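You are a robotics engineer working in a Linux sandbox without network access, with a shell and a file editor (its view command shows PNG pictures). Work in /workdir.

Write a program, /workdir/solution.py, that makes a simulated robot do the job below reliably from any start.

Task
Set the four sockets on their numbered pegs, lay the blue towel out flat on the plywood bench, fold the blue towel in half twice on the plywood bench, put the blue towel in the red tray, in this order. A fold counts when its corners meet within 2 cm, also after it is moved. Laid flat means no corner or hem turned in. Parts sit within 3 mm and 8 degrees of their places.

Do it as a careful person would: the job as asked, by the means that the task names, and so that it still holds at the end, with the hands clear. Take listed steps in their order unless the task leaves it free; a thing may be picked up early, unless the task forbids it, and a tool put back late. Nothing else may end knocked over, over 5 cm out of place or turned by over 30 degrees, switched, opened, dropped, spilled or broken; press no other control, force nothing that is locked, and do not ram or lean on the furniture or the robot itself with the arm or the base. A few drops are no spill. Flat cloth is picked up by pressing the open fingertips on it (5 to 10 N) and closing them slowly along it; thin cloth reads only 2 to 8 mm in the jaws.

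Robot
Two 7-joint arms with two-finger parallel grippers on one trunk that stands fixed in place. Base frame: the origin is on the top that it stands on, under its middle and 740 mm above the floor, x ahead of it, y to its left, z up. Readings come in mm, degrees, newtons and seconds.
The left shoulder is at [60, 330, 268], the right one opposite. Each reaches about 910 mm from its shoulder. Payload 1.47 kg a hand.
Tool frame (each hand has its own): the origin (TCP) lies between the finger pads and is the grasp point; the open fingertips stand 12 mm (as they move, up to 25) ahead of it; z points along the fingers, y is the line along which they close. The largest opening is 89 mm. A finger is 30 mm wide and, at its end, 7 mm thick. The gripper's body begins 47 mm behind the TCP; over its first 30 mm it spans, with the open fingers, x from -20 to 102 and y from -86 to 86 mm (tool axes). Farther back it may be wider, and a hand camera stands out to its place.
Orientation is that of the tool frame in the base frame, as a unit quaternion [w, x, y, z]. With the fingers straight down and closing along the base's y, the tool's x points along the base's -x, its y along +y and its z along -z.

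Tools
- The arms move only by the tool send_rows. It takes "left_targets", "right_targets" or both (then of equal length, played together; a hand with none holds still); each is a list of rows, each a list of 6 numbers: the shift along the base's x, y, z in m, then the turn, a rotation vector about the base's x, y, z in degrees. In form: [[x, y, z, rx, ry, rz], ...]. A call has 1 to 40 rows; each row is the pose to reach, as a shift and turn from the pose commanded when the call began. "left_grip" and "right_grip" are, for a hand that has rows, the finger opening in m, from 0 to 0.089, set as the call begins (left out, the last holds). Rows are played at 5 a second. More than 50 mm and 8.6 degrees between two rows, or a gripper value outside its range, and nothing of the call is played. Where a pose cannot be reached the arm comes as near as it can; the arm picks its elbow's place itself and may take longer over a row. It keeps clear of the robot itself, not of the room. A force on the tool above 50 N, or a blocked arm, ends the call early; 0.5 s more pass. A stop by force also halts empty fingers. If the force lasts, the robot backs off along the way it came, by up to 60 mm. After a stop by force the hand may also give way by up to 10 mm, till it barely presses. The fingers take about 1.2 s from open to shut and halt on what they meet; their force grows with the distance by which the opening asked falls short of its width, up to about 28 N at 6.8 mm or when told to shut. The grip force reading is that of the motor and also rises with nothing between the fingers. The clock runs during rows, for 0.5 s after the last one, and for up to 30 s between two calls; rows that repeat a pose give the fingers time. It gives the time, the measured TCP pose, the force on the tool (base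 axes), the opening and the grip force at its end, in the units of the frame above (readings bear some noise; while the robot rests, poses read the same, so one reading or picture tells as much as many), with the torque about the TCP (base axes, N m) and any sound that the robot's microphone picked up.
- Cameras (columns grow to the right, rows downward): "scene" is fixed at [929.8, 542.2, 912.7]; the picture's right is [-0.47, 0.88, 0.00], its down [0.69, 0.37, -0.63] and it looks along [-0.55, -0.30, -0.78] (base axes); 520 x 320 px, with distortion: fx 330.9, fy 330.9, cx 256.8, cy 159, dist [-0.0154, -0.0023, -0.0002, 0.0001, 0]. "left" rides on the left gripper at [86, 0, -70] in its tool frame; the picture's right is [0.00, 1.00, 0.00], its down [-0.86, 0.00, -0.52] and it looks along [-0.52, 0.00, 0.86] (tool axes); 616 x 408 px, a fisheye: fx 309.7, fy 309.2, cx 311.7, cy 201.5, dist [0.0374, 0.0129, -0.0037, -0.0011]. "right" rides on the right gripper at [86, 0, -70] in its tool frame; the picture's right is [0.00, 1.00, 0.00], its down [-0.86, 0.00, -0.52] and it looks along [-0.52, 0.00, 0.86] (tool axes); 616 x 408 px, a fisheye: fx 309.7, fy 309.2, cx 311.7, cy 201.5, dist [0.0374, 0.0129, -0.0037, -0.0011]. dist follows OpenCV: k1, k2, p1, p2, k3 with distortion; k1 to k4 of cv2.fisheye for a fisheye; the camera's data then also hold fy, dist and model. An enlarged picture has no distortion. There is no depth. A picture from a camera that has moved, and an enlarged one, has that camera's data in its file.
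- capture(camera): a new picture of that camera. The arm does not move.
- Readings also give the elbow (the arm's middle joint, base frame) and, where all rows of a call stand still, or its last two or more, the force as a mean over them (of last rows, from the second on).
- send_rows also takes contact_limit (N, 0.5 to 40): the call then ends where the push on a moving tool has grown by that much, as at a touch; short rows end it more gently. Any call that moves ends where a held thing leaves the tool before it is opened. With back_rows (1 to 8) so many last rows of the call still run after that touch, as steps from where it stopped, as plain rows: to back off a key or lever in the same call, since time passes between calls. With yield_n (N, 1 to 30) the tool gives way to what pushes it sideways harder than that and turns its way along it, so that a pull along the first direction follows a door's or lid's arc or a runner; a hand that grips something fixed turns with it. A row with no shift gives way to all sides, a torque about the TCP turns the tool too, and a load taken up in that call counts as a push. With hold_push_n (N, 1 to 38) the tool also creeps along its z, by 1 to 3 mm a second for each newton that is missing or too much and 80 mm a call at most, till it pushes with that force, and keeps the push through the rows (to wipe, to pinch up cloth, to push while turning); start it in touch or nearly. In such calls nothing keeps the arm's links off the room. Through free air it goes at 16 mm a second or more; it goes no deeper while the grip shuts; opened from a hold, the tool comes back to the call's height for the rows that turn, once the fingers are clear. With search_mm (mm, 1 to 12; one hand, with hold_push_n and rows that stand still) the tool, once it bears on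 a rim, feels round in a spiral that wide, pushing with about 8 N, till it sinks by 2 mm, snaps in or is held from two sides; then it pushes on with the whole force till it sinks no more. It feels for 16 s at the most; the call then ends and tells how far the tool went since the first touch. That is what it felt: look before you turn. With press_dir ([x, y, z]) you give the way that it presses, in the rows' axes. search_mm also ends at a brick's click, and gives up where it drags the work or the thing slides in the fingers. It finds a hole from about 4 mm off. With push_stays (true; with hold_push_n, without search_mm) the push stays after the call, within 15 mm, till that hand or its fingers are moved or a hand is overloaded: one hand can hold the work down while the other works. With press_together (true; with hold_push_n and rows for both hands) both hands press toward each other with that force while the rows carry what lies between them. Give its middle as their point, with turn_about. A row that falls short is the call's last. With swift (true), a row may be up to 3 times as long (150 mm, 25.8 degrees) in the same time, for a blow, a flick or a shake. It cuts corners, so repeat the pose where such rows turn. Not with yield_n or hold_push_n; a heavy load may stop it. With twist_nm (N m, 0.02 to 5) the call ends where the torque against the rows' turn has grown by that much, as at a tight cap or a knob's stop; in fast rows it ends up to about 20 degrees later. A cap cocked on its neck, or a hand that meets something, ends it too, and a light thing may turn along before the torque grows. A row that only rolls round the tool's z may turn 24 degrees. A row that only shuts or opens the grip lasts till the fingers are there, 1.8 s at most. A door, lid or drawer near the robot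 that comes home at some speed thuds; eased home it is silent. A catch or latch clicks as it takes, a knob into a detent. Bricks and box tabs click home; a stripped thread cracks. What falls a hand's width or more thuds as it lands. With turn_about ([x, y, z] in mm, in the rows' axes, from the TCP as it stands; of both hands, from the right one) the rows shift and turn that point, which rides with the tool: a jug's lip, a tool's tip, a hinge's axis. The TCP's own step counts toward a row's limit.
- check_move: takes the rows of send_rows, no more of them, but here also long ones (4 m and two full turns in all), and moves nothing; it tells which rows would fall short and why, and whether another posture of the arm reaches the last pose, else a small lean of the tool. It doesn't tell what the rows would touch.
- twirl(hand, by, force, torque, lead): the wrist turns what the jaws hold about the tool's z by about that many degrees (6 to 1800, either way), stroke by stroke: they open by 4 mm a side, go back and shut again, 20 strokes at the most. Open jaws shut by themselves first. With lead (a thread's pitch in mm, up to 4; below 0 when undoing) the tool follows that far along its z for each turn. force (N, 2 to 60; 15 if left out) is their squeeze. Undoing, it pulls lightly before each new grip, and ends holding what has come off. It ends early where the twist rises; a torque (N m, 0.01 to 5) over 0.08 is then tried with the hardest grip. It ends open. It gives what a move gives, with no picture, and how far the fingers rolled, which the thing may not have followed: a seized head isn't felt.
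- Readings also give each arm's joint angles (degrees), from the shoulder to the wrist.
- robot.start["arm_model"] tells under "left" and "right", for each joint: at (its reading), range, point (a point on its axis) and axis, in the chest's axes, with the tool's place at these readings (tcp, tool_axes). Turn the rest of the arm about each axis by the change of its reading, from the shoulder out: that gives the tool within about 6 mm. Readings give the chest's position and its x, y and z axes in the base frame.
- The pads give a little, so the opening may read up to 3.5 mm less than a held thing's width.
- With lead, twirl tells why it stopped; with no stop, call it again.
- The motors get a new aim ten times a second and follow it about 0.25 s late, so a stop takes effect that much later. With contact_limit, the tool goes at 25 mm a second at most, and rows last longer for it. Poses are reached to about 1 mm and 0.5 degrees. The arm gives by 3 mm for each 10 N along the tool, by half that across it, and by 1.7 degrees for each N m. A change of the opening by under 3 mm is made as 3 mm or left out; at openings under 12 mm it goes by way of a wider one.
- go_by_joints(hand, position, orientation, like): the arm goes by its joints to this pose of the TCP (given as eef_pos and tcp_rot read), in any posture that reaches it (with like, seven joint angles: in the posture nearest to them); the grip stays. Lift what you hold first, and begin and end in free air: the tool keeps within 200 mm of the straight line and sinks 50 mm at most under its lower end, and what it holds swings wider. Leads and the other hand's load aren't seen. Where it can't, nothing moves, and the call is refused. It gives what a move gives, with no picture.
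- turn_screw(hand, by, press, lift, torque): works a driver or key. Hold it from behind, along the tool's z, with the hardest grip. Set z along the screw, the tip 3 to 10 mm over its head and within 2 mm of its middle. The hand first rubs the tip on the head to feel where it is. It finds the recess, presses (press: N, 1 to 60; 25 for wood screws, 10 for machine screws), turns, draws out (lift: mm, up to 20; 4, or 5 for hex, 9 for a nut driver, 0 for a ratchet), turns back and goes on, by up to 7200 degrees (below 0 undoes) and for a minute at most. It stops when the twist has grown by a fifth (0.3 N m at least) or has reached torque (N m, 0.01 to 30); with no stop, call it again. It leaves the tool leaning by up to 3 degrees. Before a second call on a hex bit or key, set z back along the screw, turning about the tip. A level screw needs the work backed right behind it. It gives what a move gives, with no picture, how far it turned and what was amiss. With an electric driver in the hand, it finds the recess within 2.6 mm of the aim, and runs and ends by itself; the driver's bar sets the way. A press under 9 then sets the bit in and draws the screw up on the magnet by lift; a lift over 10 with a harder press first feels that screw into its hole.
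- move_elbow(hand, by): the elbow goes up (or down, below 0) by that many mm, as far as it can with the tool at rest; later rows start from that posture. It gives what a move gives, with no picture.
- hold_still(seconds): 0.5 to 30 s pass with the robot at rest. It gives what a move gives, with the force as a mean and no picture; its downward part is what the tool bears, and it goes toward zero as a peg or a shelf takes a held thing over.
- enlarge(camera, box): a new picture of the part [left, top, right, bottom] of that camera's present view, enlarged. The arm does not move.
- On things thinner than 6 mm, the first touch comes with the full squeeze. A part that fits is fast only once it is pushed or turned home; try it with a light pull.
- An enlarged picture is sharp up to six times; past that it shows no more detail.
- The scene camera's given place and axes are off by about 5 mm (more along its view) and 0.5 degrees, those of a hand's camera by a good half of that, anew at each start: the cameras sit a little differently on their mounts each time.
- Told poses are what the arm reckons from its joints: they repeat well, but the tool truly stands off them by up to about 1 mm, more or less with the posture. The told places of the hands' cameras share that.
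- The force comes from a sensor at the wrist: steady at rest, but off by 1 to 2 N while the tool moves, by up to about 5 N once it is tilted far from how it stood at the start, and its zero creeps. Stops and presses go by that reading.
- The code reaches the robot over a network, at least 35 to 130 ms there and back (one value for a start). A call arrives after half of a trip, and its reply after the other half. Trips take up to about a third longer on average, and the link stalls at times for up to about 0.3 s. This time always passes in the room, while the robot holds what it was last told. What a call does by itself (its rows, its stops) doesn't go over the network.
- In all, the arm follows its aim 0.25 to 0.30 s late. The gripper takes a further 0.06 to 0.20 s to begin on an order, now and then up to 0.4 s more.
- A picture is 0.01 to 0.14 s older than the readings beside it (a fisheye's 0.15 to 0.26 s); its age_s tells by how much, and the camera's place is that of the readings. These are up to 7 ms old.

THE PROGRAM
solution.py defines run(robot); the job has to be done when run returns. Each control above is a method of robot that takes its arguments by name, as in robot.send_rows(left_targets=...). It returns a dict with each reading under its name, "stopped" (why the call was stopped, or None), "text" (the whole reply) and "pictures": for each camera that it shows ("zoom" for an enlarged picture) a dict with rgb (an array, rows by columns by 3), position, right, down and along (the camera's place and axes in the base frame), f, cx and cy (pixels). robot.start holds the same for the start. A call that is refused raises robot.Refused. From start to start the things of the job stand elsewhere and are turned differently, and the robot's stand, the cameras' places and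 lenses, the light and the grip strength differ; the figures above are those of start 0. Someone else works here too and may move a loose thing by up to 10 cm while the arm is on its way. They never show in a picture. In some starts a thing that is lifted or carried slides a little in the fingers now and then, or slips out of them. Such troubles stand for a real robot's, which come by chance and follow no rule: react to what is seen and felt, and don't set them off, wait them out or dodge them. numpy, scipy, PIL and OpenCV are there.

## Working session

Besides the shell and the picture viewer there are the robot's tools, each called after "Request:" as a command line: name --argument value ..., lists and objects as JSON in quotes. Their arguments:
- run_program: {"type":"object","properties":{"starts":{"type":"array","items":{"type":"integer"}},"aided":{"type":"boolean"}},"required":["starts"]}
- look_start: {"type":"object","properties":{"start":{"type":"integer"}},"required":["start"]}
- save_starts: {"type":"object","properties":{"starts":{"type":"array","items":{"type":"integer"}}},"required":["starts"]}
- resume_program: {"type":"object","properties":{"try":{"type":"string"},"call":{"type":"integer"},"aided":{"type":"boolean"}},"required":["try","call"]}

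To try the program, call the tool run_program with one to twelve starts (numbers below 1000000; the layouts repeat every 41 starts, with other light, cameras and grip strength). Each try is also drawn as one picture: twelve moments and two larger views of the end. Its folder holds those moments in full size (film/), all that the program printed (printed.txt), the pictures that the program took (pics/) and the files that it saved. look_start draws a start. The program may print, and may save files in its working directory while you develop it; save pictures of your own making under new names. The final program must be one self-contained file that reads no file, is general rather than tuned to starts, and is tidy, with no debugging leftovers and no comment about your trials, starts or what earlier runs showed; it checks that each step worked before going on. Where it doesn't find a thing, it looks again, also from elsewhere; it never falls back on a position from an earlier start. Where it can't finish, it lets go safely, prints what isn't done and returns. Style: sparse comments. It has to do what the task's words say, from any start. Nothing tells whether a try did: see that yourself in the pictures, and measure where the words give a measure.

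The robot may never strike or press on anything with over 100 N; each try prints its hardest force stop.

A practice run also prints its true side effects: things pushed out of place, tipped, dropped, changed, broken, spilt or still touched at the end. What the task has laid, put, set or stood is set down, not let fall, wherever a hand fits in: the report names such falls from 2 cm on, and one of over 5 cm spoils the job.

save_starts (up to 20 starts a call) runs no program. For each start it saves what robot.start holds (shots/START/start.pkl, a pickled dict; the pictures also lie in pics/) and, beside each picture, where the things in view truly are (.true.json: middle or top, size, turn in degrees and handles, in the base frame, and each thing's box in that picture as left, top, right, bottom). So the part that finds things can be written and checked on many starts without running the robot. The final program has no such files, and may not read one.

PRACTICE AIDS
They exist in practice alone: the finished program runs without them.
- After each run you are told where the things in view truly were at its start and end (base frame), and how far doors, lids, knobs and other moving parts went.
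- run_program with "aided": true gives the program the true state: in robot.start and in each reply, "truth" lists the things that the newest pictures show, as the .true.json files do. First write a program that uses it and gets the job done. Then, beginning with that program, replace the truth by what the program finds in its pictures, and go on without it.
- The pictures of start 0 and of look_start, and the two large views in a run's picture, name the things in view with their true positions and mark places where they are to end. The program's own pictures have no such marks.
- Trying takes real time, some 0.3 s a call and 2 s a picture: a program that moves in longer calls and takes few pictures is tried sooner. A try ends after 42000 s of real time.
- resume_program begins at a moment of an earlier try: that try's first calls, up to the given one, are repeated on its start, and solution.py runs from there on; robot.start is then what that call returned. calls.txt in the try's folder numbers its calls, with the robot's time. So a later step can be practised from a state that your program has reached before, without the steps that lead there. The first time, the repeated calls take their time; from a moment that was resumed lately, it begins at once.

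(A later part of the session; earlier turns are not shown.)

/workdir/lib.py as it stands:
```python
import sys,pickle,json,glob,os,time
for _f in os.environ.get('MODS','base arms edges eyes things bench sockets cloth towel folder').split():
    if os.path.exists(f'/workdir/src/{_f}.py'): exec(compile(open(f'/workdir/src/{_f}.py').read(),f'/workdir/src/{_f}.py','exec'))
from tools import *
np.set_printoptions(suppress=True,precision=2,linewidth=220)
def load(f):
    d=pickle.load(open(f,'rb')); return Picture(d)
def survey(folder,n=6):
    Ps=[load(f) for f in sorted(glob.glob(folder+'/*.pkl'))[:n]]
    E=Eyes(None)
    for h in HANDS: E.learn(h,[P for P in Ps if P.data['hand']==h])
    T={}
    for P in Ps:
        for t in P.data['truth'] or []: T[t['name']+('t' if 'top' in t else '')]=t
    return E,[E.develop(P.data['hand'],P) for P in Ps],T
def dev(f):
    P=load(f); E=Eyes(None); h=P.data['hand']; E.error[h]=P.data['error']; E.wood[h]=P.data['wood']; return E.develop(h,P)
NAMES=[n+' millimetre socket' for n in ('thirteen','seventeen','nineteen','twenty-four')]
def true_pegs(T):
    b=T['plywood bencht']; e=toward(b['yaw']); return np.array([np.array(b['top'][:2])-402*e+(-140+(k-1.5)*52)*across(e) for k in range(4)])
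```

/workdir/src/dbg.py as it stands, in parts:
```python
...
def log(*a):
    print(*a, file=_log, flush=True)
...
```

```bash
cd /workdir && cat src/base.py src/arms.py
```

```text
import contextlib
import copy
import itertools
import math

import cv2
import numpy as np
from scipy import ndimage, optimize, spatial
from scipy.spatial.transform import Rotation

HANDS = ("left", "right")
OPEN = 89.0
UP = np.array([0.0, 0.0, 1.0])


class Trouble(Exception):
    pass


def other(hand):
    return "right" if hand == "left" else "left"


def wrap(angle, period=360.0):
    return (angle + period / 2) % period - period / 2


def unit(v):
    v = np.asarray(v, float)
    return v / max(np.linalg.norm(v), 1e-9)


def heading(v):
    return math.degrees(math.atan2(v[1], v[0]))


def toward(angle):
    return np.array([math.cos(math.radians(angle)), math.sin(math.radians(angle))])


def at(xy, z):
    return np.array([xy[0], xy[1], z], float)


def dist(a, b):
    return float(np.linalg.norm(np.asarray(a, float) - np.asarray(b, float)))


def across(v):
    return np.array([-v[1], v[0]])


def pose(xy, z, yaw, lean=(0.0, 0.0)):
    """Position, heading of the camera side, and the level direction (degrees long) in which the fingers swing."""
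    return np.array([xy[0], xy[1], z, yaw, lean[0], lean[1]], float)


def swing(lean):
    return Rotation.from_rotvec([lean[1], -lean[0], 0.0], degrees=True)


def tool_rot(p):
    return swing(p[4:]) * Rotation.from_euler("ZX", [p[3], 180.0], degrees=True)


def pose_of(pos, rot, near_yaw):
    fingers = rot.apply(UP)
    lean = unit(fingers[:2]) * math.degrees(math.acos(np.clip(-fingers[2], -1, 1)))
    yaw = heading((swing(lean).inv() * rot).apply([1, 0, 0]))
    return pose(pos, pos[2], near_yaw + wrap(yaw - near_yaw), lean)


def pitched(xy, z, yaw, pitch):
    return pose(xy, z, yaw, pitch * toward(yaw))


def raised(p, by):
    return p + [0, 0, by, 0, 0, 0]


class Picture:
    def __init__(self, data):
        self.data = data
        self.rgb = np.ascontiguousarray(data["rgb"]).astype(np.uint8)
        self.pos = np.array(data["position"], float)
        self.axes = np.array([data["right"], data["down"], data["along"]], float)
        self.f = np.array([data["f"], data.get("fy", data["f"])], float)
        self.c = np.array([data["cx"], data["cy"]], float)
        self.model = data.get("model")
        self.k = np.array(data.get("dist", np.zeros(5)), float)
        self.h, self.w = self.rgb.shape[:2]

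    def project(self, points):
        q = (np.asarray(points, float) - self.pos) @ self.axes.T
        k = self.k
        if self.model == "fisheye":
            r = np.maximum(np.hypot(q[..., 0], q[..., 1]), 1e-9)
            t = np.arctan2(r, q[..., 2])
            t2 = t * t
            bent = t * (1 + t2 * (k[0] + t2 * (k[1] + t2 * (k[2] + t2 * k[3]))))
            uv = q[..., :2] * (np.where(t < 1.4, bent, 9.0) / r)[..., None]
        else:
            uv = q[..., :2] / np.maximum(q[..., 2:], 1e-3)
            r2 = np.minimum((uv ** 2).sum(-1, keepdims=True), 2.0)
            uv = uv * (1 + r2 * (k[0] + r2 * k[1]))
        return uv * self.f + self.c

    def rays(self, pixels):
        uv = (np.asarray(pixels, float) - self.c) / self.f
        bent = np.maximum(np.linalg.norm(uv, axis=-1, keepdims=True), 1e-9)
        k, t = self.k, bent
        for _ in range(8):
            t2 = t * t
            if self.model == "fisheye":
                t = bent / (1 + t2 * (k[0] + t2 * (k[1] + t2 * (k[2] + t2 * k[3]))))
            else:
                t = bent / (1 + t2 * (k[0] + t2 * k[1]))
        if self.model != "fisheye":
            t = np.arctan(t)
        return np.concatenate([uv / bent * np.sin(t), np.cos(t)], -1) @ self.axes

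    def on_plane(self, pixels, z):
        d = self.rays(pixels)
        return self.pos + d * ((z - self.pos[2]) / np.minimum(d[..., 2:], -1e-3))

    def shows(self, points, margin=0):
        uv = self.project(points)
        return ((uv >= margin) & (uv <= np.array([self.w, self.h]) - 1 - margin)).all(-1)

    def sample(self, points, image):
        uv = self.project(points).astype(np.float32)
        return cv2.remap(image, uv[..., 0], uv[..., 1], cv2.INTER_LINEAR)

    def placed(self, pos, axes):
        twin = copy.copy(self)
        twin.pos, twin.axes = pos, axes
        return twin

    def nudged(self, error):
        """Corrected by a shift along the camera's own axes and a roll."""
        turn = Rotation.from_rotvec(error[3] * self.axes[2], degrees=True)
        return self.placed(self.pos + error[:3] @ self.axes, turn.apply(self.axes))


class Grid:
    """A raster on the bench: columns along x, rows along y."""

    def __init__(self, centre, half, step):
        self.step = step
        self.shape = tuple(int(2 * h / step) + 1 for h in np.broadcast_to(half, 2)[::-1])
        self.origin = np.asarray(centre[:2], float) - (np.array(self.shape[::-1]) - 1) * step / 2

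    def points(self, z=0.0):
        v, u = np.indices(self.shape)
        return np.dstack([self.origin[0] + u * self.step, self.origin[1] + v * self.step, np.full(self.shape, z)])

    def xy(self, cells):
        return self.origin + np.asarray(cells, float) * self.step

    def cells(self, xy):
        return (np.asarray(xy, float)[..., :2] - self.origin) / self.step
def fingertip(opening):
    return 25 - 13 * (opening / OPEN) ** 2.6


def hand_points(opening):
    """The hand's outside, in tool axes."""
    steps = ((0, 0), (7, 0), (7, 9), (13, 19), (13, 32), (23, 42), (38, 58))
    fingers = [(x, side * (opening / 2 + out), fingertip(opening) - back)
               for x in np.linspace(-15, 15, 5) for out, back in steps for side in (1, -1)]
    blocks = (((-20, 20), (-45, -15, 15, 45), (-47,)), ((-38, 38), (-45, -15, 15, 45), (-70, -100, -150, -210)),
              ((-72,), (-25, 0, 25), (-85, -105, -125)), ((55, 75, 102), (-18, 0, 18), (-52, -85)))
    return np.array(fingers + [p for block in blocks for p in itertools.product(*block)], float)


def hand_gap(a, b):
    if dist(a[:3], b[:3]) > 480:
        return math.inf
    return spatial.distance.cdist(*(p[:3] + tool_rot(p).apply(hand_points(40)) for p in (a, b))).min()


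def turn_rate(a, b):
    """By how much the tool would turn from a to b at its highest rate on the way."""
    rots = [tool_rot(p) for p in np.linspace(a, b, 13)]
    return 12 * math.degrees(max((r * s.inv()).magnitude() for r, s in zip(rots, rots[1:])))


class Arms:
    """Both arms in absolute terms. Yaw is not wrapped, so that it follows the last joint."""

    def __init__(self, robot):
        self.robot = robot
        self.now = {}
        self.aim = {}
        self.moving = False
        self.note(robot.start)
        model = robot.start["arm_model"]
        self.shoulder = {h: np.array(model[h]["point"][0]) + robot.start["chest position"] for h in HANDS}
        for hand in HANDS:
            sign = -np.sign(model[hand]["axis"][0][2])
            self.aim[hand] = pose(self.pos(hand), 0, self.azimuth(hand, self.pos(hand)) + sign * self.joints(hand)[6])
            self.settle(hand)

    def note(self, reply):
        self.now.update({k: v for k, v in reply.items() if k != "pictures"})
        return reply

    def pos(self, hand):
        return np.array(self.now[hand + "_eef_pos"], float)

    def rot(self, hand):
        w, x, y, z = self.now[hand + "_tcp_rot"]
        return Rotation.from_quat([x, y, z, w])

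    def force(self, hand):
        return np.array(self.now[hand + "_wrist_force"], float)

    def width(self, hand):
        return float(self.now[hand + "_grip_width"])

    def joints(self, hand):
        return np.array(self.now[hand + "_joint angles"], float)

    def outward(self, hand, xy):
        return unit(np.asarray(xy[:2]) - self.shoulder[hand][:2])

    def azimuth(self, hand, xy):
        return heading(self.outward(hand, xy))

    def radius(self, hand, xy):
        return dist(xy[:2], self.shoulder[hand][:2])

    def wrist(self, hand, p):
        """Where the wrist comes to stand, from the shoulder."""
        return p[:3] + swing(p[4:]).apply(at(-76 * self.outward(hand, p), 247)) - self.shoulder[hand]

    def stretch(self, hand, p):
        wrist = self.wrist(hand, p)
        if wrist[2] < 0 and math.hypot(*wrist[:2]) < 300:
            wrist[2] = 0
        return float(np.linalg.norm(wrist))

    def strain(self, hand, p):
        """How awkward a pose is for the arm."""
        twist, stretch = abs(p[3] - self.azimuth(hand, p)), self.stretch(hand, p)
        apart = min(self.radius(other(hand), p[:3] + swing(p[4:]).apply(UP * back)) for back in (80, 247))
        if twist > 155 or not 130 < stretch < 665 or apart < 228 or abs(heading(self.wrist(hand, p))) > 135:
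            return math.inf
        return ((twist / 100) ** 2 + (max(0, 190 - stretch) / 25) ** 2 + (max(0, stretch - 570) / 40) ** 2
                + (max(0, 280 - apart) / 30) ** 2 + math.hypot(*p[4:]) / 30)

    def reaching(self, hand, xy, z, yaw=None):
        """Fingers as nearly down as the arm's length allows."""
        yaw = self.aim[hand][3] if yaw is None else yaw
        out = self.outward(hand, xy)
        sense = 1 if self.stretch(hand, pose(xy, z, yaw)) > 400 else -1
        for lean in range(0, 64, 3):
            p = pose(xy, z, yaw, sense * lean * out)
            if 190 < self.stretch(hand, p) < 620:
                break
        return p

    def settle(self, hand):
        """Take the measured pose as the commanded one."""
        self.aim[hand] = pose_of(self.pos(hand), self.rot(hand), self.aim[hand][3])

    def easy_yaw(self, hand, xy, yaw, period=360.0):
        """The equivalent of yaw that keeps the last joint nearest its middle."""
        middle = self.azimuth(hand, xy)
        return middle + wrap(yaw - middle, period)

    def here(self, hand, xy=None, z=None, yaw=None, lean=None):
        now = self.aim[hand]
        return pose(now if xy is None else xy, now[2] if z is None else z,
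                    now[3] if yaw is None else yaw, now[4:] if lean is None else lean)

    def rows(self, hand, poses):
        start = self.aim[hand]
        back = tool_rot(start).inv()
        return [[float(v) for v in np.r_[(p[:3] - start[:3]) / 1000, (tool_rot(p) * back).as_rotvec(degrees=True)]]
                for p in poses]

    def send(self, tracks, grips=None, **options):
        """One call; tracks maps a hand to its poses, row by row. Tells whether it was cut short."""
        for hand, poses in tracks.items():
            options[hand + "_targets"] = self.rows(hand, poses)
        for hand, opening in (grips or {}).items():
            options[hand + "_grip"] = float(np.clip(opening, 0, OPEN)) / 1000
        reply = self.note(self.robot.send_rows(**options))
        self.moving = True
        halt = reply["stopped"] or next((key for key in reply if "out of reach" in key), None)
        for hand, poses in tracks.items():
            self.aim[hand] = np.array(poses[-1], float)
            if halt or "hold_push_n" in options:
                self.settle(hand)
        return halt

    def tracks(self, ways, speed):
        """Rows through the way points of each hand, leg by leg in step."""
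        here = {h: self.aim[h] for h in ways}
        tracks = {h: [] for h in ways}
        for leg in range(len(next(iter(ways.values())))):
            count = 0
            for h in ways:
                step = ways[h][leg] - here[h]
                sinking = step[2] < 0 and ways[h][leg][2] < 130
                count = max(count, math.ceil(np.linalg.norm(step[:3]) / min(speed / 5, 48) - 0.01),
                            math.ceil(-step[2] / 18 - 0.01) * sinking,
                            math.ceil(turn_rate(here[h], ways[h][leg]) / 8.3 - 0.01))
            for h in ways:
                tracks[h] += list(np.linspace(here[h], ways[h][leg], count + 1)[1:])
                here[h] = ways[h][leg]
        return {h: t or [ways[h][-1]] for h, t in tracks.items()}

    def way(self, hand, goal, z, start=None):
        """Up to height z, round the arm's own foot, and down."""
        start = self.aim[hand] if start is None else start
        a, b = raised(start, max(0, z - start[2])), raised(goal, max(0, z - goal[2]))
        points, first, last = [a], self.azimuth(hand, a), self.azimuth(hand, b)
        nearest = min(self.radius(hand, p) for p in np.linspace(a, b, 11))
        if nearest < 220 and abs(last - first) > 30:
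            for share in np.linspace(0, 1, 2 + int(abs(last - first) / 30))[1:-1]:
                radius = max(230, (1 - share) * self.radius(hand, a) + share * self.radius(hand, b))
                xy = self.shoulder[hand][:2] + radius * toward(first + share * (last - first))
                points.append(np.r_[xy, (a + share * (b - a))[2:]])
        return points + [b, goal]

    def withdraw(self, hand, z):
        """Up to height z; where that is barred, back along the fingers or away from the robot."""
        for _ in range(4):
            p = self.aim[hand]
            if p[2] > z - 3 or not self.attempt({hand: [self.here(hand, z=z)]}):
                return
            p = self.aim[hand]
            for way in (swing(p[4:]).apply(UP), at(unit(p[:2]), 1), at(self.outward(hand, p), 1),
                        at(self.outward(other(hand), p), 0.3)):
                steps = [p + np.r_[d * way, 0, 0, 0] for d in (10, 20, 30)]
                if self.possible({hand: steps}) and not self.attempt({hand: steps[-1:]}):
                    break

    def astray(self, hand):
        """Whether the upper arm has rolled so far that rows may soon lead nowhere."""
        return abs(self.joints(hand)[2]) > 65

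    def unwind(self, hand, goal, like):
        self.withdraw(hand, 220)
        x, y, z, w = tool_rot(goal).as_quat()
        try:
            self.note(self.robot.go_by_joints(hand=hand, position=goal[:3].tolist(), orientation=[w, x, y, z], like=like))
        except self.robot.Refused:
            return
        self.aim[hand], self.moving = goal, True
        self.settle(hand)

    def clashes(self, tracks):
        """Whether these rows bring one hand against the other."""
        least = min(12, hand_gap(*self.aim.values()) - 2)
        return any(hand_gap(*row) < least for row in zip(*(tracks.get(h, itertools.repeat(self.aim[h])) for h in HANDS)))

    def possible(self, ways):
        if self.clashes(self.tracks(ways, 240)):
            return False
        here = {h: self.aim[h] for h in ways}
        tracks = {h: [] for h in ways}
        for leg in zip(*ways.values()):
            if all(np.allclose(p, here[h]) for h, p in zip(ways, leg)):
                continue
            count = 1 + int(max(np.abs(p - here[h])[3:].sum() for h, p in zip(ways, leg)) / 60)
            for h, p in zip(ways, leg):
                tracks[h] += list(np.linspace(here[h], p, count + 1)[1:])
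                here[h] = p
        if not any(tracks.values()):
            return True
        picks = np.unique(np.linspace(0, max(map(len, tracks.values())) - 1, 40).round().astype(int))
        try:
            reply = self.robot.check_move(**{h + "_targets": self.rows(h, np.array(t)[picks]) for h, t in tracks.items()})
        except self.robot.Refused:
            return False
        return not any("fall short" in key for key in reply)

    def attempt(self, ways, speed=240.0, grips=None, **options):
        tracks = self.tracks(ways, speed)
        if self.clashes(tracks):
            return "the hands would touch"
        while True:
            total = len(next(iter(tracks.values())))
            count = 1
            while count < min(40, total) and all(
                    np.abs(t[count][3:] - self.aim[h][3:]).sum() < 170 for h, t in tracks.items()):
                count += 1
            halt = self.send({h: t[:count] for h, t in tracks.items()}, grips, **options)
            if halt or count == total:
                return halt
            tracks, grips = {h: t[count:] for h, t in tracks.items()}, None

    def follow(self, ways, **options):
        halt = self.attempt(ways, **options)
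        if halt:
            raise Trouble("a move was cut short: " + halt)

    def move(self, hand, *way, grip=None, **options):
        self.follow({hand: list(way)}, grips=None if grip is None else {hand: grip}, **options)

    def grip(self, hands, opening, rows=1, **options):
        hands = [hands] if isinstance(hands, str) else hands
        self.send({h: [self.aim[h]] * rows for h in hands}, {h: opening for h in hands}, **options)
        for _ in range(2 * (opening == 0)):
            # The gripper leaves out a last step of under 3 mm, and with it the full squeeze.
            weak = [h for h in hands if self.now[h + "_grip_force"] < 14]
            for width in (6.5, 0) if weak else ():
                self.send({h: [self.aim[h]] for h in weak}, {h: width for h in weak})

    def wait(self, seconds):
        self.note(self.robot.hold_still(seconds=seconds))
        self.moving = False
```

```bash
cd /workdir && cat src/dbg.py src/dbg2.py b.sh && cat sum.py lg.sh && sed -n 1,90p src/sockets.py
```

```text
import pickle, time
np.set_printoptions(suppress=True, precision=1, linewidth=250)
_n = [0]
_log = open("log.txt", "a")
def log(*a):
    print(*a, file=_log, flush=True)
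def keep(name, obj):
    _n[0] += 1
    if isinstance(obj, Picture):
        obj = obj.data
    pickle.dump(obj, open(f"{_n[0]:03d}_{name}.pkl", "wb"))
def truth(A, word):
    return [t for t in A.now.get("truth", []) if word in t["name"]]
def brief(A, hand, tag=""):
    log(tag, hand[0], "t", A.now["t"], A.pos(hand), A.aim[hand][3:].round(), "F", A.force(hand), "w", A.width(hand), A.now[hand+"_grip_force"], "q", A.joints(hand).round().astype(int), "ez", A.now[hand+"_elbow"][2])
def towel_truth(A, tag=""):
    for t in truth(A, "towel"):
        log(tag, "towel", np.array(t["own_corners"]).astype(int).tolist(), t["lies_open"], t["top_z"])
def snap(A, centre=(380, 120, 50), half=330, name="s"):
    if not hasattr(A, "scene0"):
        A.scene0 = Picture(A.robot.start["pictures"]["scene"]) if "scene" in A.robot.start.get("pictures", {}) else Picture(A.robot.capture(camera="scene")["pictures"]["scene"])
    p = A.scene0
    uv = p.project(np.array(centre, float)); r = half * p.f[0] / dist(centre, p.pos)
    z = A.note(A.robot.enlarge(camera="scene", box=[int(k) for k in (max(0, uv[0]-r), max(0, uv[1]-r), min(p.w, uv[0]+r), min(p.h, uv[1]+r))]))
    towel_truth(A, name)
    return z
def corners(A):
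    return np.array(truth(A, "towel")[0]["own_corners"])
def bench_xy(A, u, v):
    b = [t for t in A.robot.start["truth"] if "bench" in t["name"]][0]
    e = toward(b["yaw"])
    return np.array(b["top"][:2]) + u*e + v*across(e)
_take = Eyes.take
def _keep_take(self, hand, box=None):
    P = _take(self, hand, box); A = self.arms
    if hand == "scene":
        keep("scene", dict(P.data, truth=A.now.get("truth"), hand=hand, t=A.now["t"], error=self.error.get(hand), wood=self.wood.get(hand))); return P
    keep(hand + ("_zoom" if box else ""), dict(P.data, truth=A.now.get("truth"), tcp=A.pos(hand), aim=A.aim[hand].copy(), hand=hand, width=A.width(hand), t=A.now["t"], error=self.error.get(hand), wood=self.wood.get(hand)))
    return P
Eyes.take = _keep_take
def _fmt(v):
    if isinstance(v, Socket): return f"S{v.k}({v.foot.round(1)} tilt {v.tilt:.1f} yaw {v.yaw():.1f})"
    if isinstance(v, Rail): return f"Rail({v.middle.round(1)} {v.yaw:.1f} {v.lift:.1f})"
    if isinstance(v, (Picture,)): return "P"
    if isinstance(v, np.ndarray): return str(v.round(1)) if v.size < 13 else "arr"
    if isinstance(v, (list, tuple)): return "(" + ", ".join(_fmt(x) for x in v[:8]) + ")"
    if isinstance(v, dict): return "{" + ", ".join(f"{k}: {_fmt(x)}" for k, x in v.items()) + "}"
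    if isinstance(v, float): return f"{v:.2f}"
    return str(v)[:110] if isinstance(v, (str, int, bool, np.generic, type(None))) else type(v).__name__
_A = []
def trace(cls, *names, args=True):
    for name in names:
        def wrap_(f, name=name):
            def g(*a, **k):
                t0 = time.process_time()
                r = f(*a, **k)
                log(f"[{_A[0].now['t'] if _A else 0} #{_n[0]} cpu{time.process_time()-t0:.1f}] {name}", _fmt(a[1:]) if args else "", "->", _fmt(r))
                return r
            return g
        f = cls.__dict__[name]
        setattr(cls, name, staticmethod(wrap_(f.__func__)) if isinstance(f, staticmethod) else wrap_(f))
_init = Arms.__init__
def _init2(self, robot):
    _A.append(self); _init(self, robot)
    self.robot = _Spy(robot)
_why = [""]
class _Spy:
    def __init__(self, robot): self._r = robot
    def __getattr__(self, k): return getattr(self._r, k)
    def check_move(self, **k):
        r = self._r.check_move(**k); t = r["text"]; _why[0] = t[t.find("(") + 1:][:70].replace("\n", " "); return r
Arms.__init__ = _init2
_send = Arms.send
def _send2(self, tracks, grips=None, **o):
    r = _send(self, tracks, grips, **o)
    if r or o or grips:
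        for h in tracks: brief(self, h, f"   {'HALT ' + r[:150] if r else ''} {grips or ''} {o or ''}")
    for h in tracks:
        if self.now[h + "_elbow"][2] < 330: log("LOW ELBOW", h, self.now[h + "_elbow"], self.joints(h))
    return r
Arms.send = _send2
_possible = Arms.possible
def _possible2(self, ways):
    r = _possible(self, ways)
    if not r: log("   impossible", {h: _fmt(w[-1]) for h, w in ways.items()}, _why[0])
    return r
Arms.possible = _possible2
trace(SocketSetter, "choose", "held", "look_from", "locate")
trace(Socket, "find"); trace(Rail, "refined", args=False)
def gaps(A, tag=""):
    if not truth(A, "towel"): return
    C = corners(A); log(tag, "T", C.astype(int).tolist(), truth(A, "towel")[0]["lies_open"], truth(A, "towel")[0]["top_z"], "01,23,03,12,02,13:", [round(dist(C[i], C[j])) for i, j in ((0, 1), (2, 3), (0, 3), (1, 2), (0, 2), (1, 3))])
_f0 = _fmt
def _fmt(v):
    if isinstance(v, Tip): return f"Tip({v.xy.round()} a{v.angle:.0f} f{v.flaw:.0f})"
    if isinstance(v, Sheet): return f"Sheet(area {v.area / 1314:.1f} box {dist(*v.box[:2]):.0f}x{dist(*v.box[1:3]):.0f} hid {len(v.hidden)} {' '.join(_fmt(t)[3:] for t in v.tips)})"
    if isinstance(v, Hem): return f"Hem({v.tip.xy.round()} {heading(v.along):.0f} free {v.free:.0f})"
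    if isinstance(v, Tray): return f"Tray({v.middle.round()} {v.yaw} {v.sure})"
    return _f0(v)
_look = TowelFolder.look
def _look2(self):
    s = _look(self); log(f"[{self.arms.now['t']} #{_n[0]}] LOOK", _fmt(s), "misfit", [round(s.misfit(*d)) for d in ((450, 292), (292, 225), (225, 146))], "faults", s.faults().round(1)); gaps(self.arms); return s
TowelFolder.look = _look2
_tray = Tray.__init__
def _tray2(self, *a):
    _tray(self, *a); log("TRAY", _fmt(self), [(t["top"], t["yaw"]) for t in truth(_A[0], "tray") if "top" in t])
Tray.__init__ = _tray2
SNAP = [True]
def _snapper(cls, name, z=80):
    f = cls.__dict__[name]
    def g(self, *a, **k):
        r = f(self, *a, **k)
        if SNAP[0]: snap(self.arms, (*self.centre, z), 380)
        return r
    setattr(cls, name, g)
trace(ClothHands, "lay", "take", "hoist", args=False); trace(Arms, "unwind")
_ov = TowelFolder.overhead
def _ov2(self, xy, z):
    r = _ov(self, xy, z)
    if z == 260: log(f"[{self.arms.now['t']} #{_n[0]} cpu0] peek"); gaps(self.arms, "   PEEK")
    return r
TowelFolder.overhead = _ov2
import os
def start_towel(robot):
    W = Worker(robot); B = W.bench; F = TowelFolder(W)
    for h in HANDS: W.arms.withdraw(h, 120)
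    W.arms.note(robot.capture(camera="scene"))
    b = [t for t in W.arms.now["truth"] if "bench" in t["name"]][0]; e = toward(b["yaw"])
    cam = robot.capture(camera="scene")["pictures"]["scene"]["position"]
    name = "/workdir/tmp/state_%d_%d_%d.pkl" % tuple(cam)
    B.rail = Rail(np.array(b["top"][:2]) - 402 * e - 140 * across(e), b["yaw"] + 90)
    B.sockets = {k: Socket(k, at(B.rail.peg(k), 12)) for k in range(4)}
    if os.path.exists(name):
        bench, eyes, lens, tray = pickle.load(open(name, "rb"))
        B.__dict__.update(bench); W.eyes.error, W.eyes.wood = eyes; W.eyes.lens = {h: Picture(d) for h, d in lens.items()}
        F.tray = Tray.__new__(Tray); F.tray.__dict__.update(tray); F.hands.map_room(F.tray)
        C = corners(W.arms)[:, :2]; F.near, F.axis = C.mean(0), toward(90)
        return F
    F.begin()
    pickle.dump(({k: v for k, v in B.__dict__.items() if isinstance(v, np.ndarray)}, (W.eyes.error, W.eyes.wood), {h: p.data for h, p in W.eyes.lens.items()}, F.tray.__dict__), open(name, "wb"))
    return F
def raw(A, hand, half=45, point=None):
    rot = A.rot(hand); q = rot.inv().apply((tips_of(A.aim[hand]) if point is None else point) - A.pos(hand)) - CAMERA_AT
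    c = CAMERA_AXES @ q; r = math.hypot(*c[:2]); uv = c[:2] / r * math.atan2(r, c[2]) * 312 + [310, 202]; k = min(200, max(52, half * 310 / np.linalg.norm(q)))
    uv = np.clip(uv, k, [616 - k, 408 - k])
    if A.moving: A.wait(0.5)
    A.note(A.robot.enlarge(camera=hand, box=[int(v) for v in (uv[0] - k, uv[1] - k, uv[0] + k, uv[1] + k)]))
def quick(robot):
    W = Worker(robot); H = ClothHands(W); return W.arms, H
#!/bin/bash
cd /workdir; ./mk.sh src/base.py src/arms.py src/edges.py src/eyes.py src/things.py src/bench.py src/sockets.py "$@"
import sys,re,glob
# sum.py run-prefix : one line per run of the steps and looks
for d in sorted(sum((glob.glob(f'runs/{a}*') for a in sys.argv[1:]),[])):
    out=[]; L=open(d+'/log.txt').read().split('\n')
    for i,l in enumerate(L):
        m=re.search(r'#(\d+)\] LOOK Sheet\(area ([\d.]+).*misfit \[(\d+), (\d+), (\d+)\]',l)
        if m:
            g=re.search(r'\]\] ([\d.]+) ([\d.]+) 01.*\[(.*)\]',L[i+1]); mis=min(map(int,m.groups()[2:]))
            gs=[int(x) for x in g.group(3).split(',')] if g else []
            out.append(f"#{m.group(1)}:{float(m.group(2)):.0f}%"+(f"/f{max(map(float,l.split('faults')[1].strip(' []').split()))}" if float(m.group(2))>85 and 'faults' in l else f"/m{mis}" if mis<30 else "")+(f"/g{[x for x in gs if x<70]}".replace(' ','') if mis<22 and any(x<70 for x in gs) else ""))
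        elif 'STEP' in l:
            s=l.split('STEP ')[1]
            if not out or out[-1]!=s: out.append(s if 'sockets' not in s else 'S@'+l[1:].split('.')[0])
        elif 'TROUBLE' in l:
            s='!'+l.split('TROUBLE')[1].split(':',1)[-1].strip().replace('the towel','T')[:48]+'!'
            if not out or out[-1]!=s: out.append(s)
        elif l.startswith('END'): out.append(l)
    print(d[5:], ' '.join(out).replace('catch take_peak','M').replace('gather ','G'))
#!/bin/bash
# compact log of the newest (or given) run
cd /workdir; d=${1:-$(ls -d runs/* | tail -1)}
grep -v "^s towel" $d/log.txt | sed -E 's/HALT stopped in row [0-9]+ \((left|right) hand\): the force on the tool changed.*\{.contact_limit.: [0-9.]+\}/TOUCH/; s/ q \[.*//; s/, .press_dir.: \[0, 0, -1\]//; s/01,23,03,12,02,13://; s/ +/ /g' | grep -E "${G:-.}" | uniq | cut -c1-${W:-170} | tail -${TAIL:-40}
TRAVEL = 170.0
GRIP_Z = 36.0
PITCHES = (0, -12, -24, -34, 14)
# Where a hand stands (x, y, z, yaw) to see the bench; the right hand's is the mirror image.
VIEWS = ((330, 520, 400, -90), (480, 220, 360, 0), (330, 260, 400, 90))
MORE_VIEWS = ((420, 200, 260, -70), (300, 150, 230, 0), (520, 330, 300, 50), (240, 570, 260, 90))


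def skimming(pitch):
    """The height at which pitched fingers just clear the bench."""
    return 3 + 24 * math.cos(math.radians(pitch)) + 15 * abs(math.sin(math.radians(pitch)))


class Worker:
    def __init__(self, robot):
        self.arms = Arms(robot)
        self.eyes = Eyes(self.arms)
        self.bench = Bench()

    def side(self, hand):
        return 1 if hand == "left" else -1

    def park(self, hand):
        """Out of the way, in a plain posture."""
        arms, side = self.arms, self.side(hand)
        rest = pose((200, 620 * side), 300, 60 * side)
        if dist(arms.aim[hand], rest) > 5 and not arms.astray(hand):
            arms.withdraw(hand, 110)
            arms.attempt({hand: arms.way(hand, rest, TRAVEL)})
        if dist(arms.aim[hand], rest) > 5 or arms.astray(hand):
            arms.unwind(hand, rest, [-64, -32, 0, 134, 0, 78, 0])
        if dist(arms.aim[hand], rest) > 5:
            arms.unwind(hand, pose(arms.shoulder[hand][:2] + [330, 0], 320, 0), [0, -10, 0, 120, 0, 60, 0])
            arms.attempt({hand: arms.way(hand, rest, TRAVEL)})

    def survey(self, views):
        arms, shots = self.arms, {h: [] for h in HANDS}
        for x, y, z, yaw in views:
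            ways = {}
            for hand in HANDS:
                xy = (x, y * self.side(hand))
                goal = pose(xy, z, yaw * self.side(hand), 12 * arms.outward(hand, xy))
                ways[hand] = [arms.here(hand, z=max(arms.aim[hand][2], 230)), goal]
            arms.attempt(ways, grips={h: OPEN for h in HANDS})
            for hand in HANDS:
                shots[hand].append(self.eyes.take(hand))
        for hand in HANDS:
            if hand not in self.eyes.error:
                self.eyes.learn(hand, shots[hand])
        return [self.eyes.develop(hand, shot) for hand in HANDS for shot in shots[hand]]


class SocketSetter:
    def __init__(self, worker):
        self.worker, self.arms, self.eyes, self.bench = worker, worker.arms, worker.eyes, worker.bench
        self.seated = set()
        self.busy = None
        self.spoilt, self.blind, self.missing = [], [], []

    def set_all(self):
        bench = self.bench
        pictures = self.worker.survey(VIEWS)
        bench.rail = Rail.spot(pictures)
        if bench.rail is None:
            pictures += self.worker.survey(MORE_VIEWS)
            bench.rail = Rail.spot(pictures)
        if bench.rail is None:
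            raise Trouble("the pegs were not found")
        bench.draw(pictures)
        self.pictures = pictures
        for k in range(4):
            for xy in bench.candidates(pictures, k)[:1]:
                bench.sockets[k] = Socket(k, at(xy, 0))
        self.measure_rail()
        order = sorted(range(4), key=lambda k: -dist(bench.sockets[k].foot[:2], bench.rail.middle) if k in bench.sockets else 0)
        for k in 12 * order:
            if k not in self.seated and self.missing.count(k) < 2:
                try:
                    self.step(k)
                except Trouble:
                    if self.busy:
                        self.worker.park(self.busy)
                    self.busy = None
        if len(self.seated) < 4:
            raise Trouble("not on its peg: socket " + ", ".join(str(SIZES[k]) for k in range(4) if k not in self.seated))

    def step(self, k):
        """Finds the socket and brings it one move nearer to its peg."""
        socket = self.locate(k)
        if socket is None:
```

```bash
cd /workdir && python3 sum.py 090 | cut -c1-260; ls runs | tail -15
```

```text
090_start0 S@146 #29:28% GM unpinch #42:70% GM unpinch #52:79% spread !a move was cut short: stopped in row 12 (left ha! GM unpinch !end late! END 639.0
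090_start1 S@125 #26:25% GM M M M unpinch #51:72% spread unpinch #54:87%/f5.2 spread unpinch #57:88%/f4.7 spread !T slipped! GM M unpinch !end late! END 867.1
090_start12 S@136 #26:26% GM M M !a move was cut short: right hand out of reach, a! GM unpinch #69:95%/f1.7 flatten !end late! END 621.2
090_start13 S@119 #26:25% GM M !there is no room for T! GM !there is no room for T! GM !there is no room for T! #53:17% GM M unpinch !end late! END 751.7
090_start17 S@118 #26:24% GM M !a move was cut short: stopped in row 16 (right h! GM unpinch #54:94%/f2.5 flatten #56:97%/f0.7 fold !T does not lie as expected! #59:97%/f0.7 fold !T does not lie as expected! #62:97%/f0.7 fold #65:50%/m5/g[7,4] fold !end late! 
090_start2 S@346 #45:26% GM !there is no room for T! GM unpinch #60:97%/f1.4 flatten !end late! END 623.2
090_start21 S@127 #26:25% GM M M M !there is no room for T! GM !there is no room for T! GM !there is no room for T! !end late! END 687.5
090_start26 S@127 #29:24% GM unpinch #42:98%/f0.6 fold #45:51%/m7/g[10,19] fold #48:28% GM M unpinch #62:98%/f0.6 fold !end late! END 648.7
090_start3 S@130 #28:24% GM unpinch #38:95%/f2.8 flatten #40:95%/f1.0 fold #43:50%/m10/g[28,14] fold #46:27%/m11/g[33,16,29,19,39,26] stow !T does not lie as expected! #49:26%/m11/g[33,16,29,19,39,26] stow !T does not lie as expected! #52:26%/m11/g[33,16,29,19
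090_start38 S@119 #26:26% GM unpinch #39:96%/f1.5 flatten !T is out of reach! #40:96%/f1.4 flatten !T is out of reach! #41:96%/f1.2 flatten #43:97%/f0.7 fold #46:51%/m6/g[10,11] fold !T cannot be lifted there! #49:44%/m23 Gcatch !no two corners were found! Gca
090_start6 S@228 #33:24% Gcatch !a move was cut short: stopped in row 8 (right ha! #35:16% GM unpinch #48:66% spread #51:76% spread unpinch #54:87%/f4.5 spread unpinch !end late! END 653.4
090_start7 S@134 #25:25% GM unpinch #38:95%/f2.1 flatten #40:96%/f1.6 flatten #42:98%/f0.7 fold #45:51%/m7/g[9,13] fold #48:26%/m5/g[15,29,36,11,11,40] stow #51:27%/m11/g[6,38,40,3,8,37] DONE END 554.0
089_start0
089_start17
089_start3
090_start0
090_start1
090_start12
090_start13
090_start17
090_start2
090_start21
090_start26
090_start3
090_start38
090_start6
090_start7
```

```bash
cd /workdir && for s in 7 3 26 17 38; do echo == $s; grep -E "STEP (fold|stow)" runs/090_start$s/log.txt | head -4 | while read l; do t=$(echo $l | sed -E 's/\[([0-9.]+) .*/\1/'); echo "$l"; done; done; head -5 runs/090_start7/calls.txt; cat looks.py; ls tmp/state*
```

```text
== 7
[373.6 #42] STEP fold
[428.4 #45] STEP fold
[493.2 #48] STEP stow
== 3
[341.9 #40] STEP fold
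[395.9 #43] STEP fold
[455.4 #46] STEP stow
[470.4 #49] STEP stow
== 26
[306.9 #42] STEP fold
[351.9 #45] STEP fold
[607.8 #62] STEP fold
== 17
[490.1 #56] STEP fold
[505.2 #59] STEP fold
[529.4 #62] STEP fold
[577.6 #65] STEP fold
== 38
[348.0 #43] STEP fold
[401.4 #46] STEP fold
1 4.4 s send_rows
2 7.9 s send_rows
3 9.0 s hold_still
4 9.1 s capture
5 9.2 s capture
import sys,re,os
from lib import *
# looks.py run... : top-down rectified views at every LOOK
ims=[];lab=[]
for d in sys.argv[2:]:
    d,_,sel=d.partition(':'); d=d if d.startswith('runs') else 'runs/'+d.replace('_','_start')
    for n in (sel.split(',') if sel else re.findall(r'#(\d+)\] LOOK',open(d+'/log.txt').read())):
        P=dev(glob.glob(f'{d}/{int(n):03d}_*.pkl')[0]); t=[t for t in P.data['truth'] or [] if 'towel' in t['name']]
        m=np.argwhere(clothy(P)[:240]&(P.light[:240,:,2]>70))[:,::-1]
        c=np.mean(t[0]['own_corners'],0)[:2] if t else P.on_plane(np.median(m,0),0)[:2]
        H=float(os.environ.get('H',310)); G=Grid(c,H,H/248); im=bgr(P.sample(G.points(2),P.rgb))
        if os.environ.get('K'):
            m=P.sample(G.points(2),clothy(P).astype(np.uint8))>0; g=im.astype(np.float32).sum(2); g/=np.median(g[m]); im//=2; im[m]=np.clip((g[m]-0.7)/0.5*255,0,255)[:,None]
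        for k,q in enumerate(t[0]['own_corners'] if t else []):
            u=G.cells(q).round().astype(int); cv2.circle(im,tuple(u.tolist()),3,(0,255,255),1)
        im=np.ascontiguousarray(im[::-1])
        for k,q in enumerate(t[0]['own_corners'] if t else []):
            u=G.cells(q).round().astype(int); cv2.putText(im,str(k),(int(u[0])+6,int(im.shape[0]-u[1])),0,0.6,(0,255,255),1)
        ims.append(im); lab.append(d.split('_start')[1]+' #'+n)
cols=int(sys.argv[1]); mont(ims,'tmp/m.png',cols,min(400,1600//cols),lab)
tmp/state_600_865_784.pkl
tmp/state_635_-657_1002.pkl
tmp/state_929_542_912.pkl
tmp/state_931_-589_1111.pkl
tmp/state_972_-472_673.pkl
tmp/state_982_377_781.pkl
```

```bash
cd /workdir && cat > cn.py <<'E'
import sys,re
# cn.py run pattern : call numbers at log lines matching pattern
for a in sys.argv[2:]:
    d='runs/'+a.replace('_','_start'); C=[l.split() for l in open(d+'/calls.txt')]
    out=[]
    for l in open(d+'/log.txt'):
        if re.search(sys.argv[1],l) and l.startswith('['):
            t=float(l[1:].split()[0]); out.append((l.split('] ')[1].strip()[:16], max(int(c[0]) for c in C if float(c[1])<=t+0.01), t))
    print(a,out[:6])
E
python3 cn.py "STEP (fold|stow)" 090_7 090_3 090_26 090_17 090_38
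python3 - <<'E'
import pickle,glob,numpy as np
for f in glob.glob('/workdir/tmp/state*'):
    b,_,_,t=pickle.load(open(f,'rb')); print(f[-20:],b['corners'].round().tolist(), t['middle'].round(), t['yaw'])
E
python3 - <<'E'
import json,glob,numpy as np,math
for s in (0,7,3,17,38,13,21,6,2,30):
    for f in glob.glob(f'/workdir/shots/{s}/pics/*scene.true.json'):
        T=json.load(open(f)); T=T if isinstance(T,list) else T.get('things',T)
        b=[t for t in T if 'bench' in t['name']][0]; e=np.array([math.cos(math.radians(b['yaw'])),math.sin(math.radians(b['yaw']))]); n=np.array([-e[1],e[0]])
        print(s,[ (np.array(b['top'][:2])+i*645*e+j*345*n).round().tolist() for i,j in ((1,1),(1,-1),(-1,-1),(-1,1))], [(t['name'][:8],np.round(t.get('top',t.get('middle'))[:2]).tolist()) for t in T if 'tray' in t['name'] or 'rail' in t['name']])
E
```

```text
090_7 [('STEP fold', 241, 373.6), ('STEP fold', 271, 428.4), ('STEP stow', 307, 493.2)]
090_3 [('STEP fold', 221, 341.9), ('STEP fold', 251, 395.9), ('STEP stow', 285, 455.4), ('STEP stow', 297, 470.4), ('STEP stow', 309, 483.8), ('STEP stow', 321, 496.9)]
090_26 [('STEP fold', 225, 306.9), ('STEP fold', 252, 351.9), ('STEP fold', 405, 607.8)]
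090_17 [('STEP fold', 331, 490.1), ('STEP fold', 342, 505.2), ('STEP fold', 357, 529.4), ('STEP fold', 387, 577.6)]
090_38 [('STEP fold', 238, 348.0), ('STEP fold', 270, 401.4)]
tate_929_542_912.pkl [[-390.0, 30.0], [110.0, -470.0], [1032.0, 452.0], [532.0, 952.0]] [542. 452.] 146
tate_982_377_781.pkl [[-190.0, -550.0], [505.0, -550.0], [505.0, 745.0], [-190.0, 745.0]] [255. 543.] 168
te_635_-657_1002.pkl [[-55.0, 400.0], [-55.0, -905.0], [645.0, -905.0], [645.0, 400.0]] [ 207. -668.] 178
tate_600_865_784.pkl [[-195.0, -550.0], [505.0, -550.0], [505.0, 750.0], [-195.0, 750.0]] [195. 534.] 174
ate_972_-472_673.pkl [[-385.0, 30.0], [113.0, -467.0], [1035.0, 455.0], [538.0, 952.0]] [627. 455.] 116
te_931_-589_1111.pkl [[-390.0, 30.0], [110.0, -470.0], [1035.0, 455.0], [535.0, 955.0]] [601. 401.] 150Traceback (most recent call last):
  File "<stdin>", line 6, in <module>
TypeError: 'NoneType' object is not subscriptable
```

```bash
cd /workdir && python3 - <<'E'
import json,glob,numpy as np,math
for s in (0,7,3,17,38,13,21,6,2,30):
    for f in glob.glob(f'/workdir/shots/{s}/pics/*scene.true.json'):
        T=json.load(open(f)); T=T if isinstance(T,list) else T.get('things',T)
        b=[t for t in T if 'bench' in t['name']][0]; e=np.array([math.cos(math.radians(b['yaw'])),math.sin(math.radians(b['yaw']))]); n=np.array([-e[1],e[0]])
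        if s==0: print([(t['name'],list(t)) for t in T if 'socket' not in t['name']])
        print(s,[ (np.array(b['top'][:2])+i*645*e+j*345*n).round().astype(int).tolist() for i,j in ((1,1),(1,-1),(-1,-1),(-1,1))], [(t['name'][:8],np.round(t.get('top',t.get('middle',[0,0]))[:2]).tolist()) for t in T if 'tray' in t['name'] or 'rail' in t['name']])
E
```

```text
[('blue towel', ['name', 'centre', 'corners', 'top_z', 'own_corners', 'lies_open', 'box']), ('plywood bench', ['name', 'top', 'size', 'yaw']), ('red tray', ['name', 'top', 'size', 'yaw']), ('red tray', ['name', 'centre', 'size', 'yaw', 'tilt', 'foot_top_z', 'box'])]
0 [[530, 947], [1018, 459], [106, -453], [-382, 35]] [('red tray', [542.0, 450.0]), ('red tray', [0, 0])]
7 [[530, 947], [1018, 459], [106, -453], [-382, 35]] [('red tray', [602.0, 400.0]), ('red tray', [0, 0])]
3 [[530, 947], [1018, 459], [106, -453], [-382, 35]] [('red tray', [616.0, 393.0]), ('red tray', [0, 0])]
17 [[-195, 745], [495, 745], [495, -545], [-195, -545]] [('red tray', [301.0, 484.0])]
38 [[645, -895], [-45, -895], [-45, 395], [645, 395]] [('red tray', [216.0, -684.0])]
13 [[-195, 745], [495, 745], [495, -545], [-195, -545]] [('red tray', [254.0, 539.0]), ('red tray', [0, 0])]
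21 [[-195, 745], [495, 745], [495, -545], [-195, -545]] [('red tray', [193.0, 534.0])]
6 [[-195, 645], [495, 645], [495, -645], [-195, -645]] [('red tray', [308.0, 428.0])]
2 [[645, -895], [-45, -895], [-45, 395], [645, 395]] [('red tray', [208.0, -663.0]), ('red tray', [0, 0])]
30 [[-195, 745], [495, 745], [495, -545], [-195, -545]] [('red tray', [312.0, 412.0]), ('red tray', [0, 0])]
```

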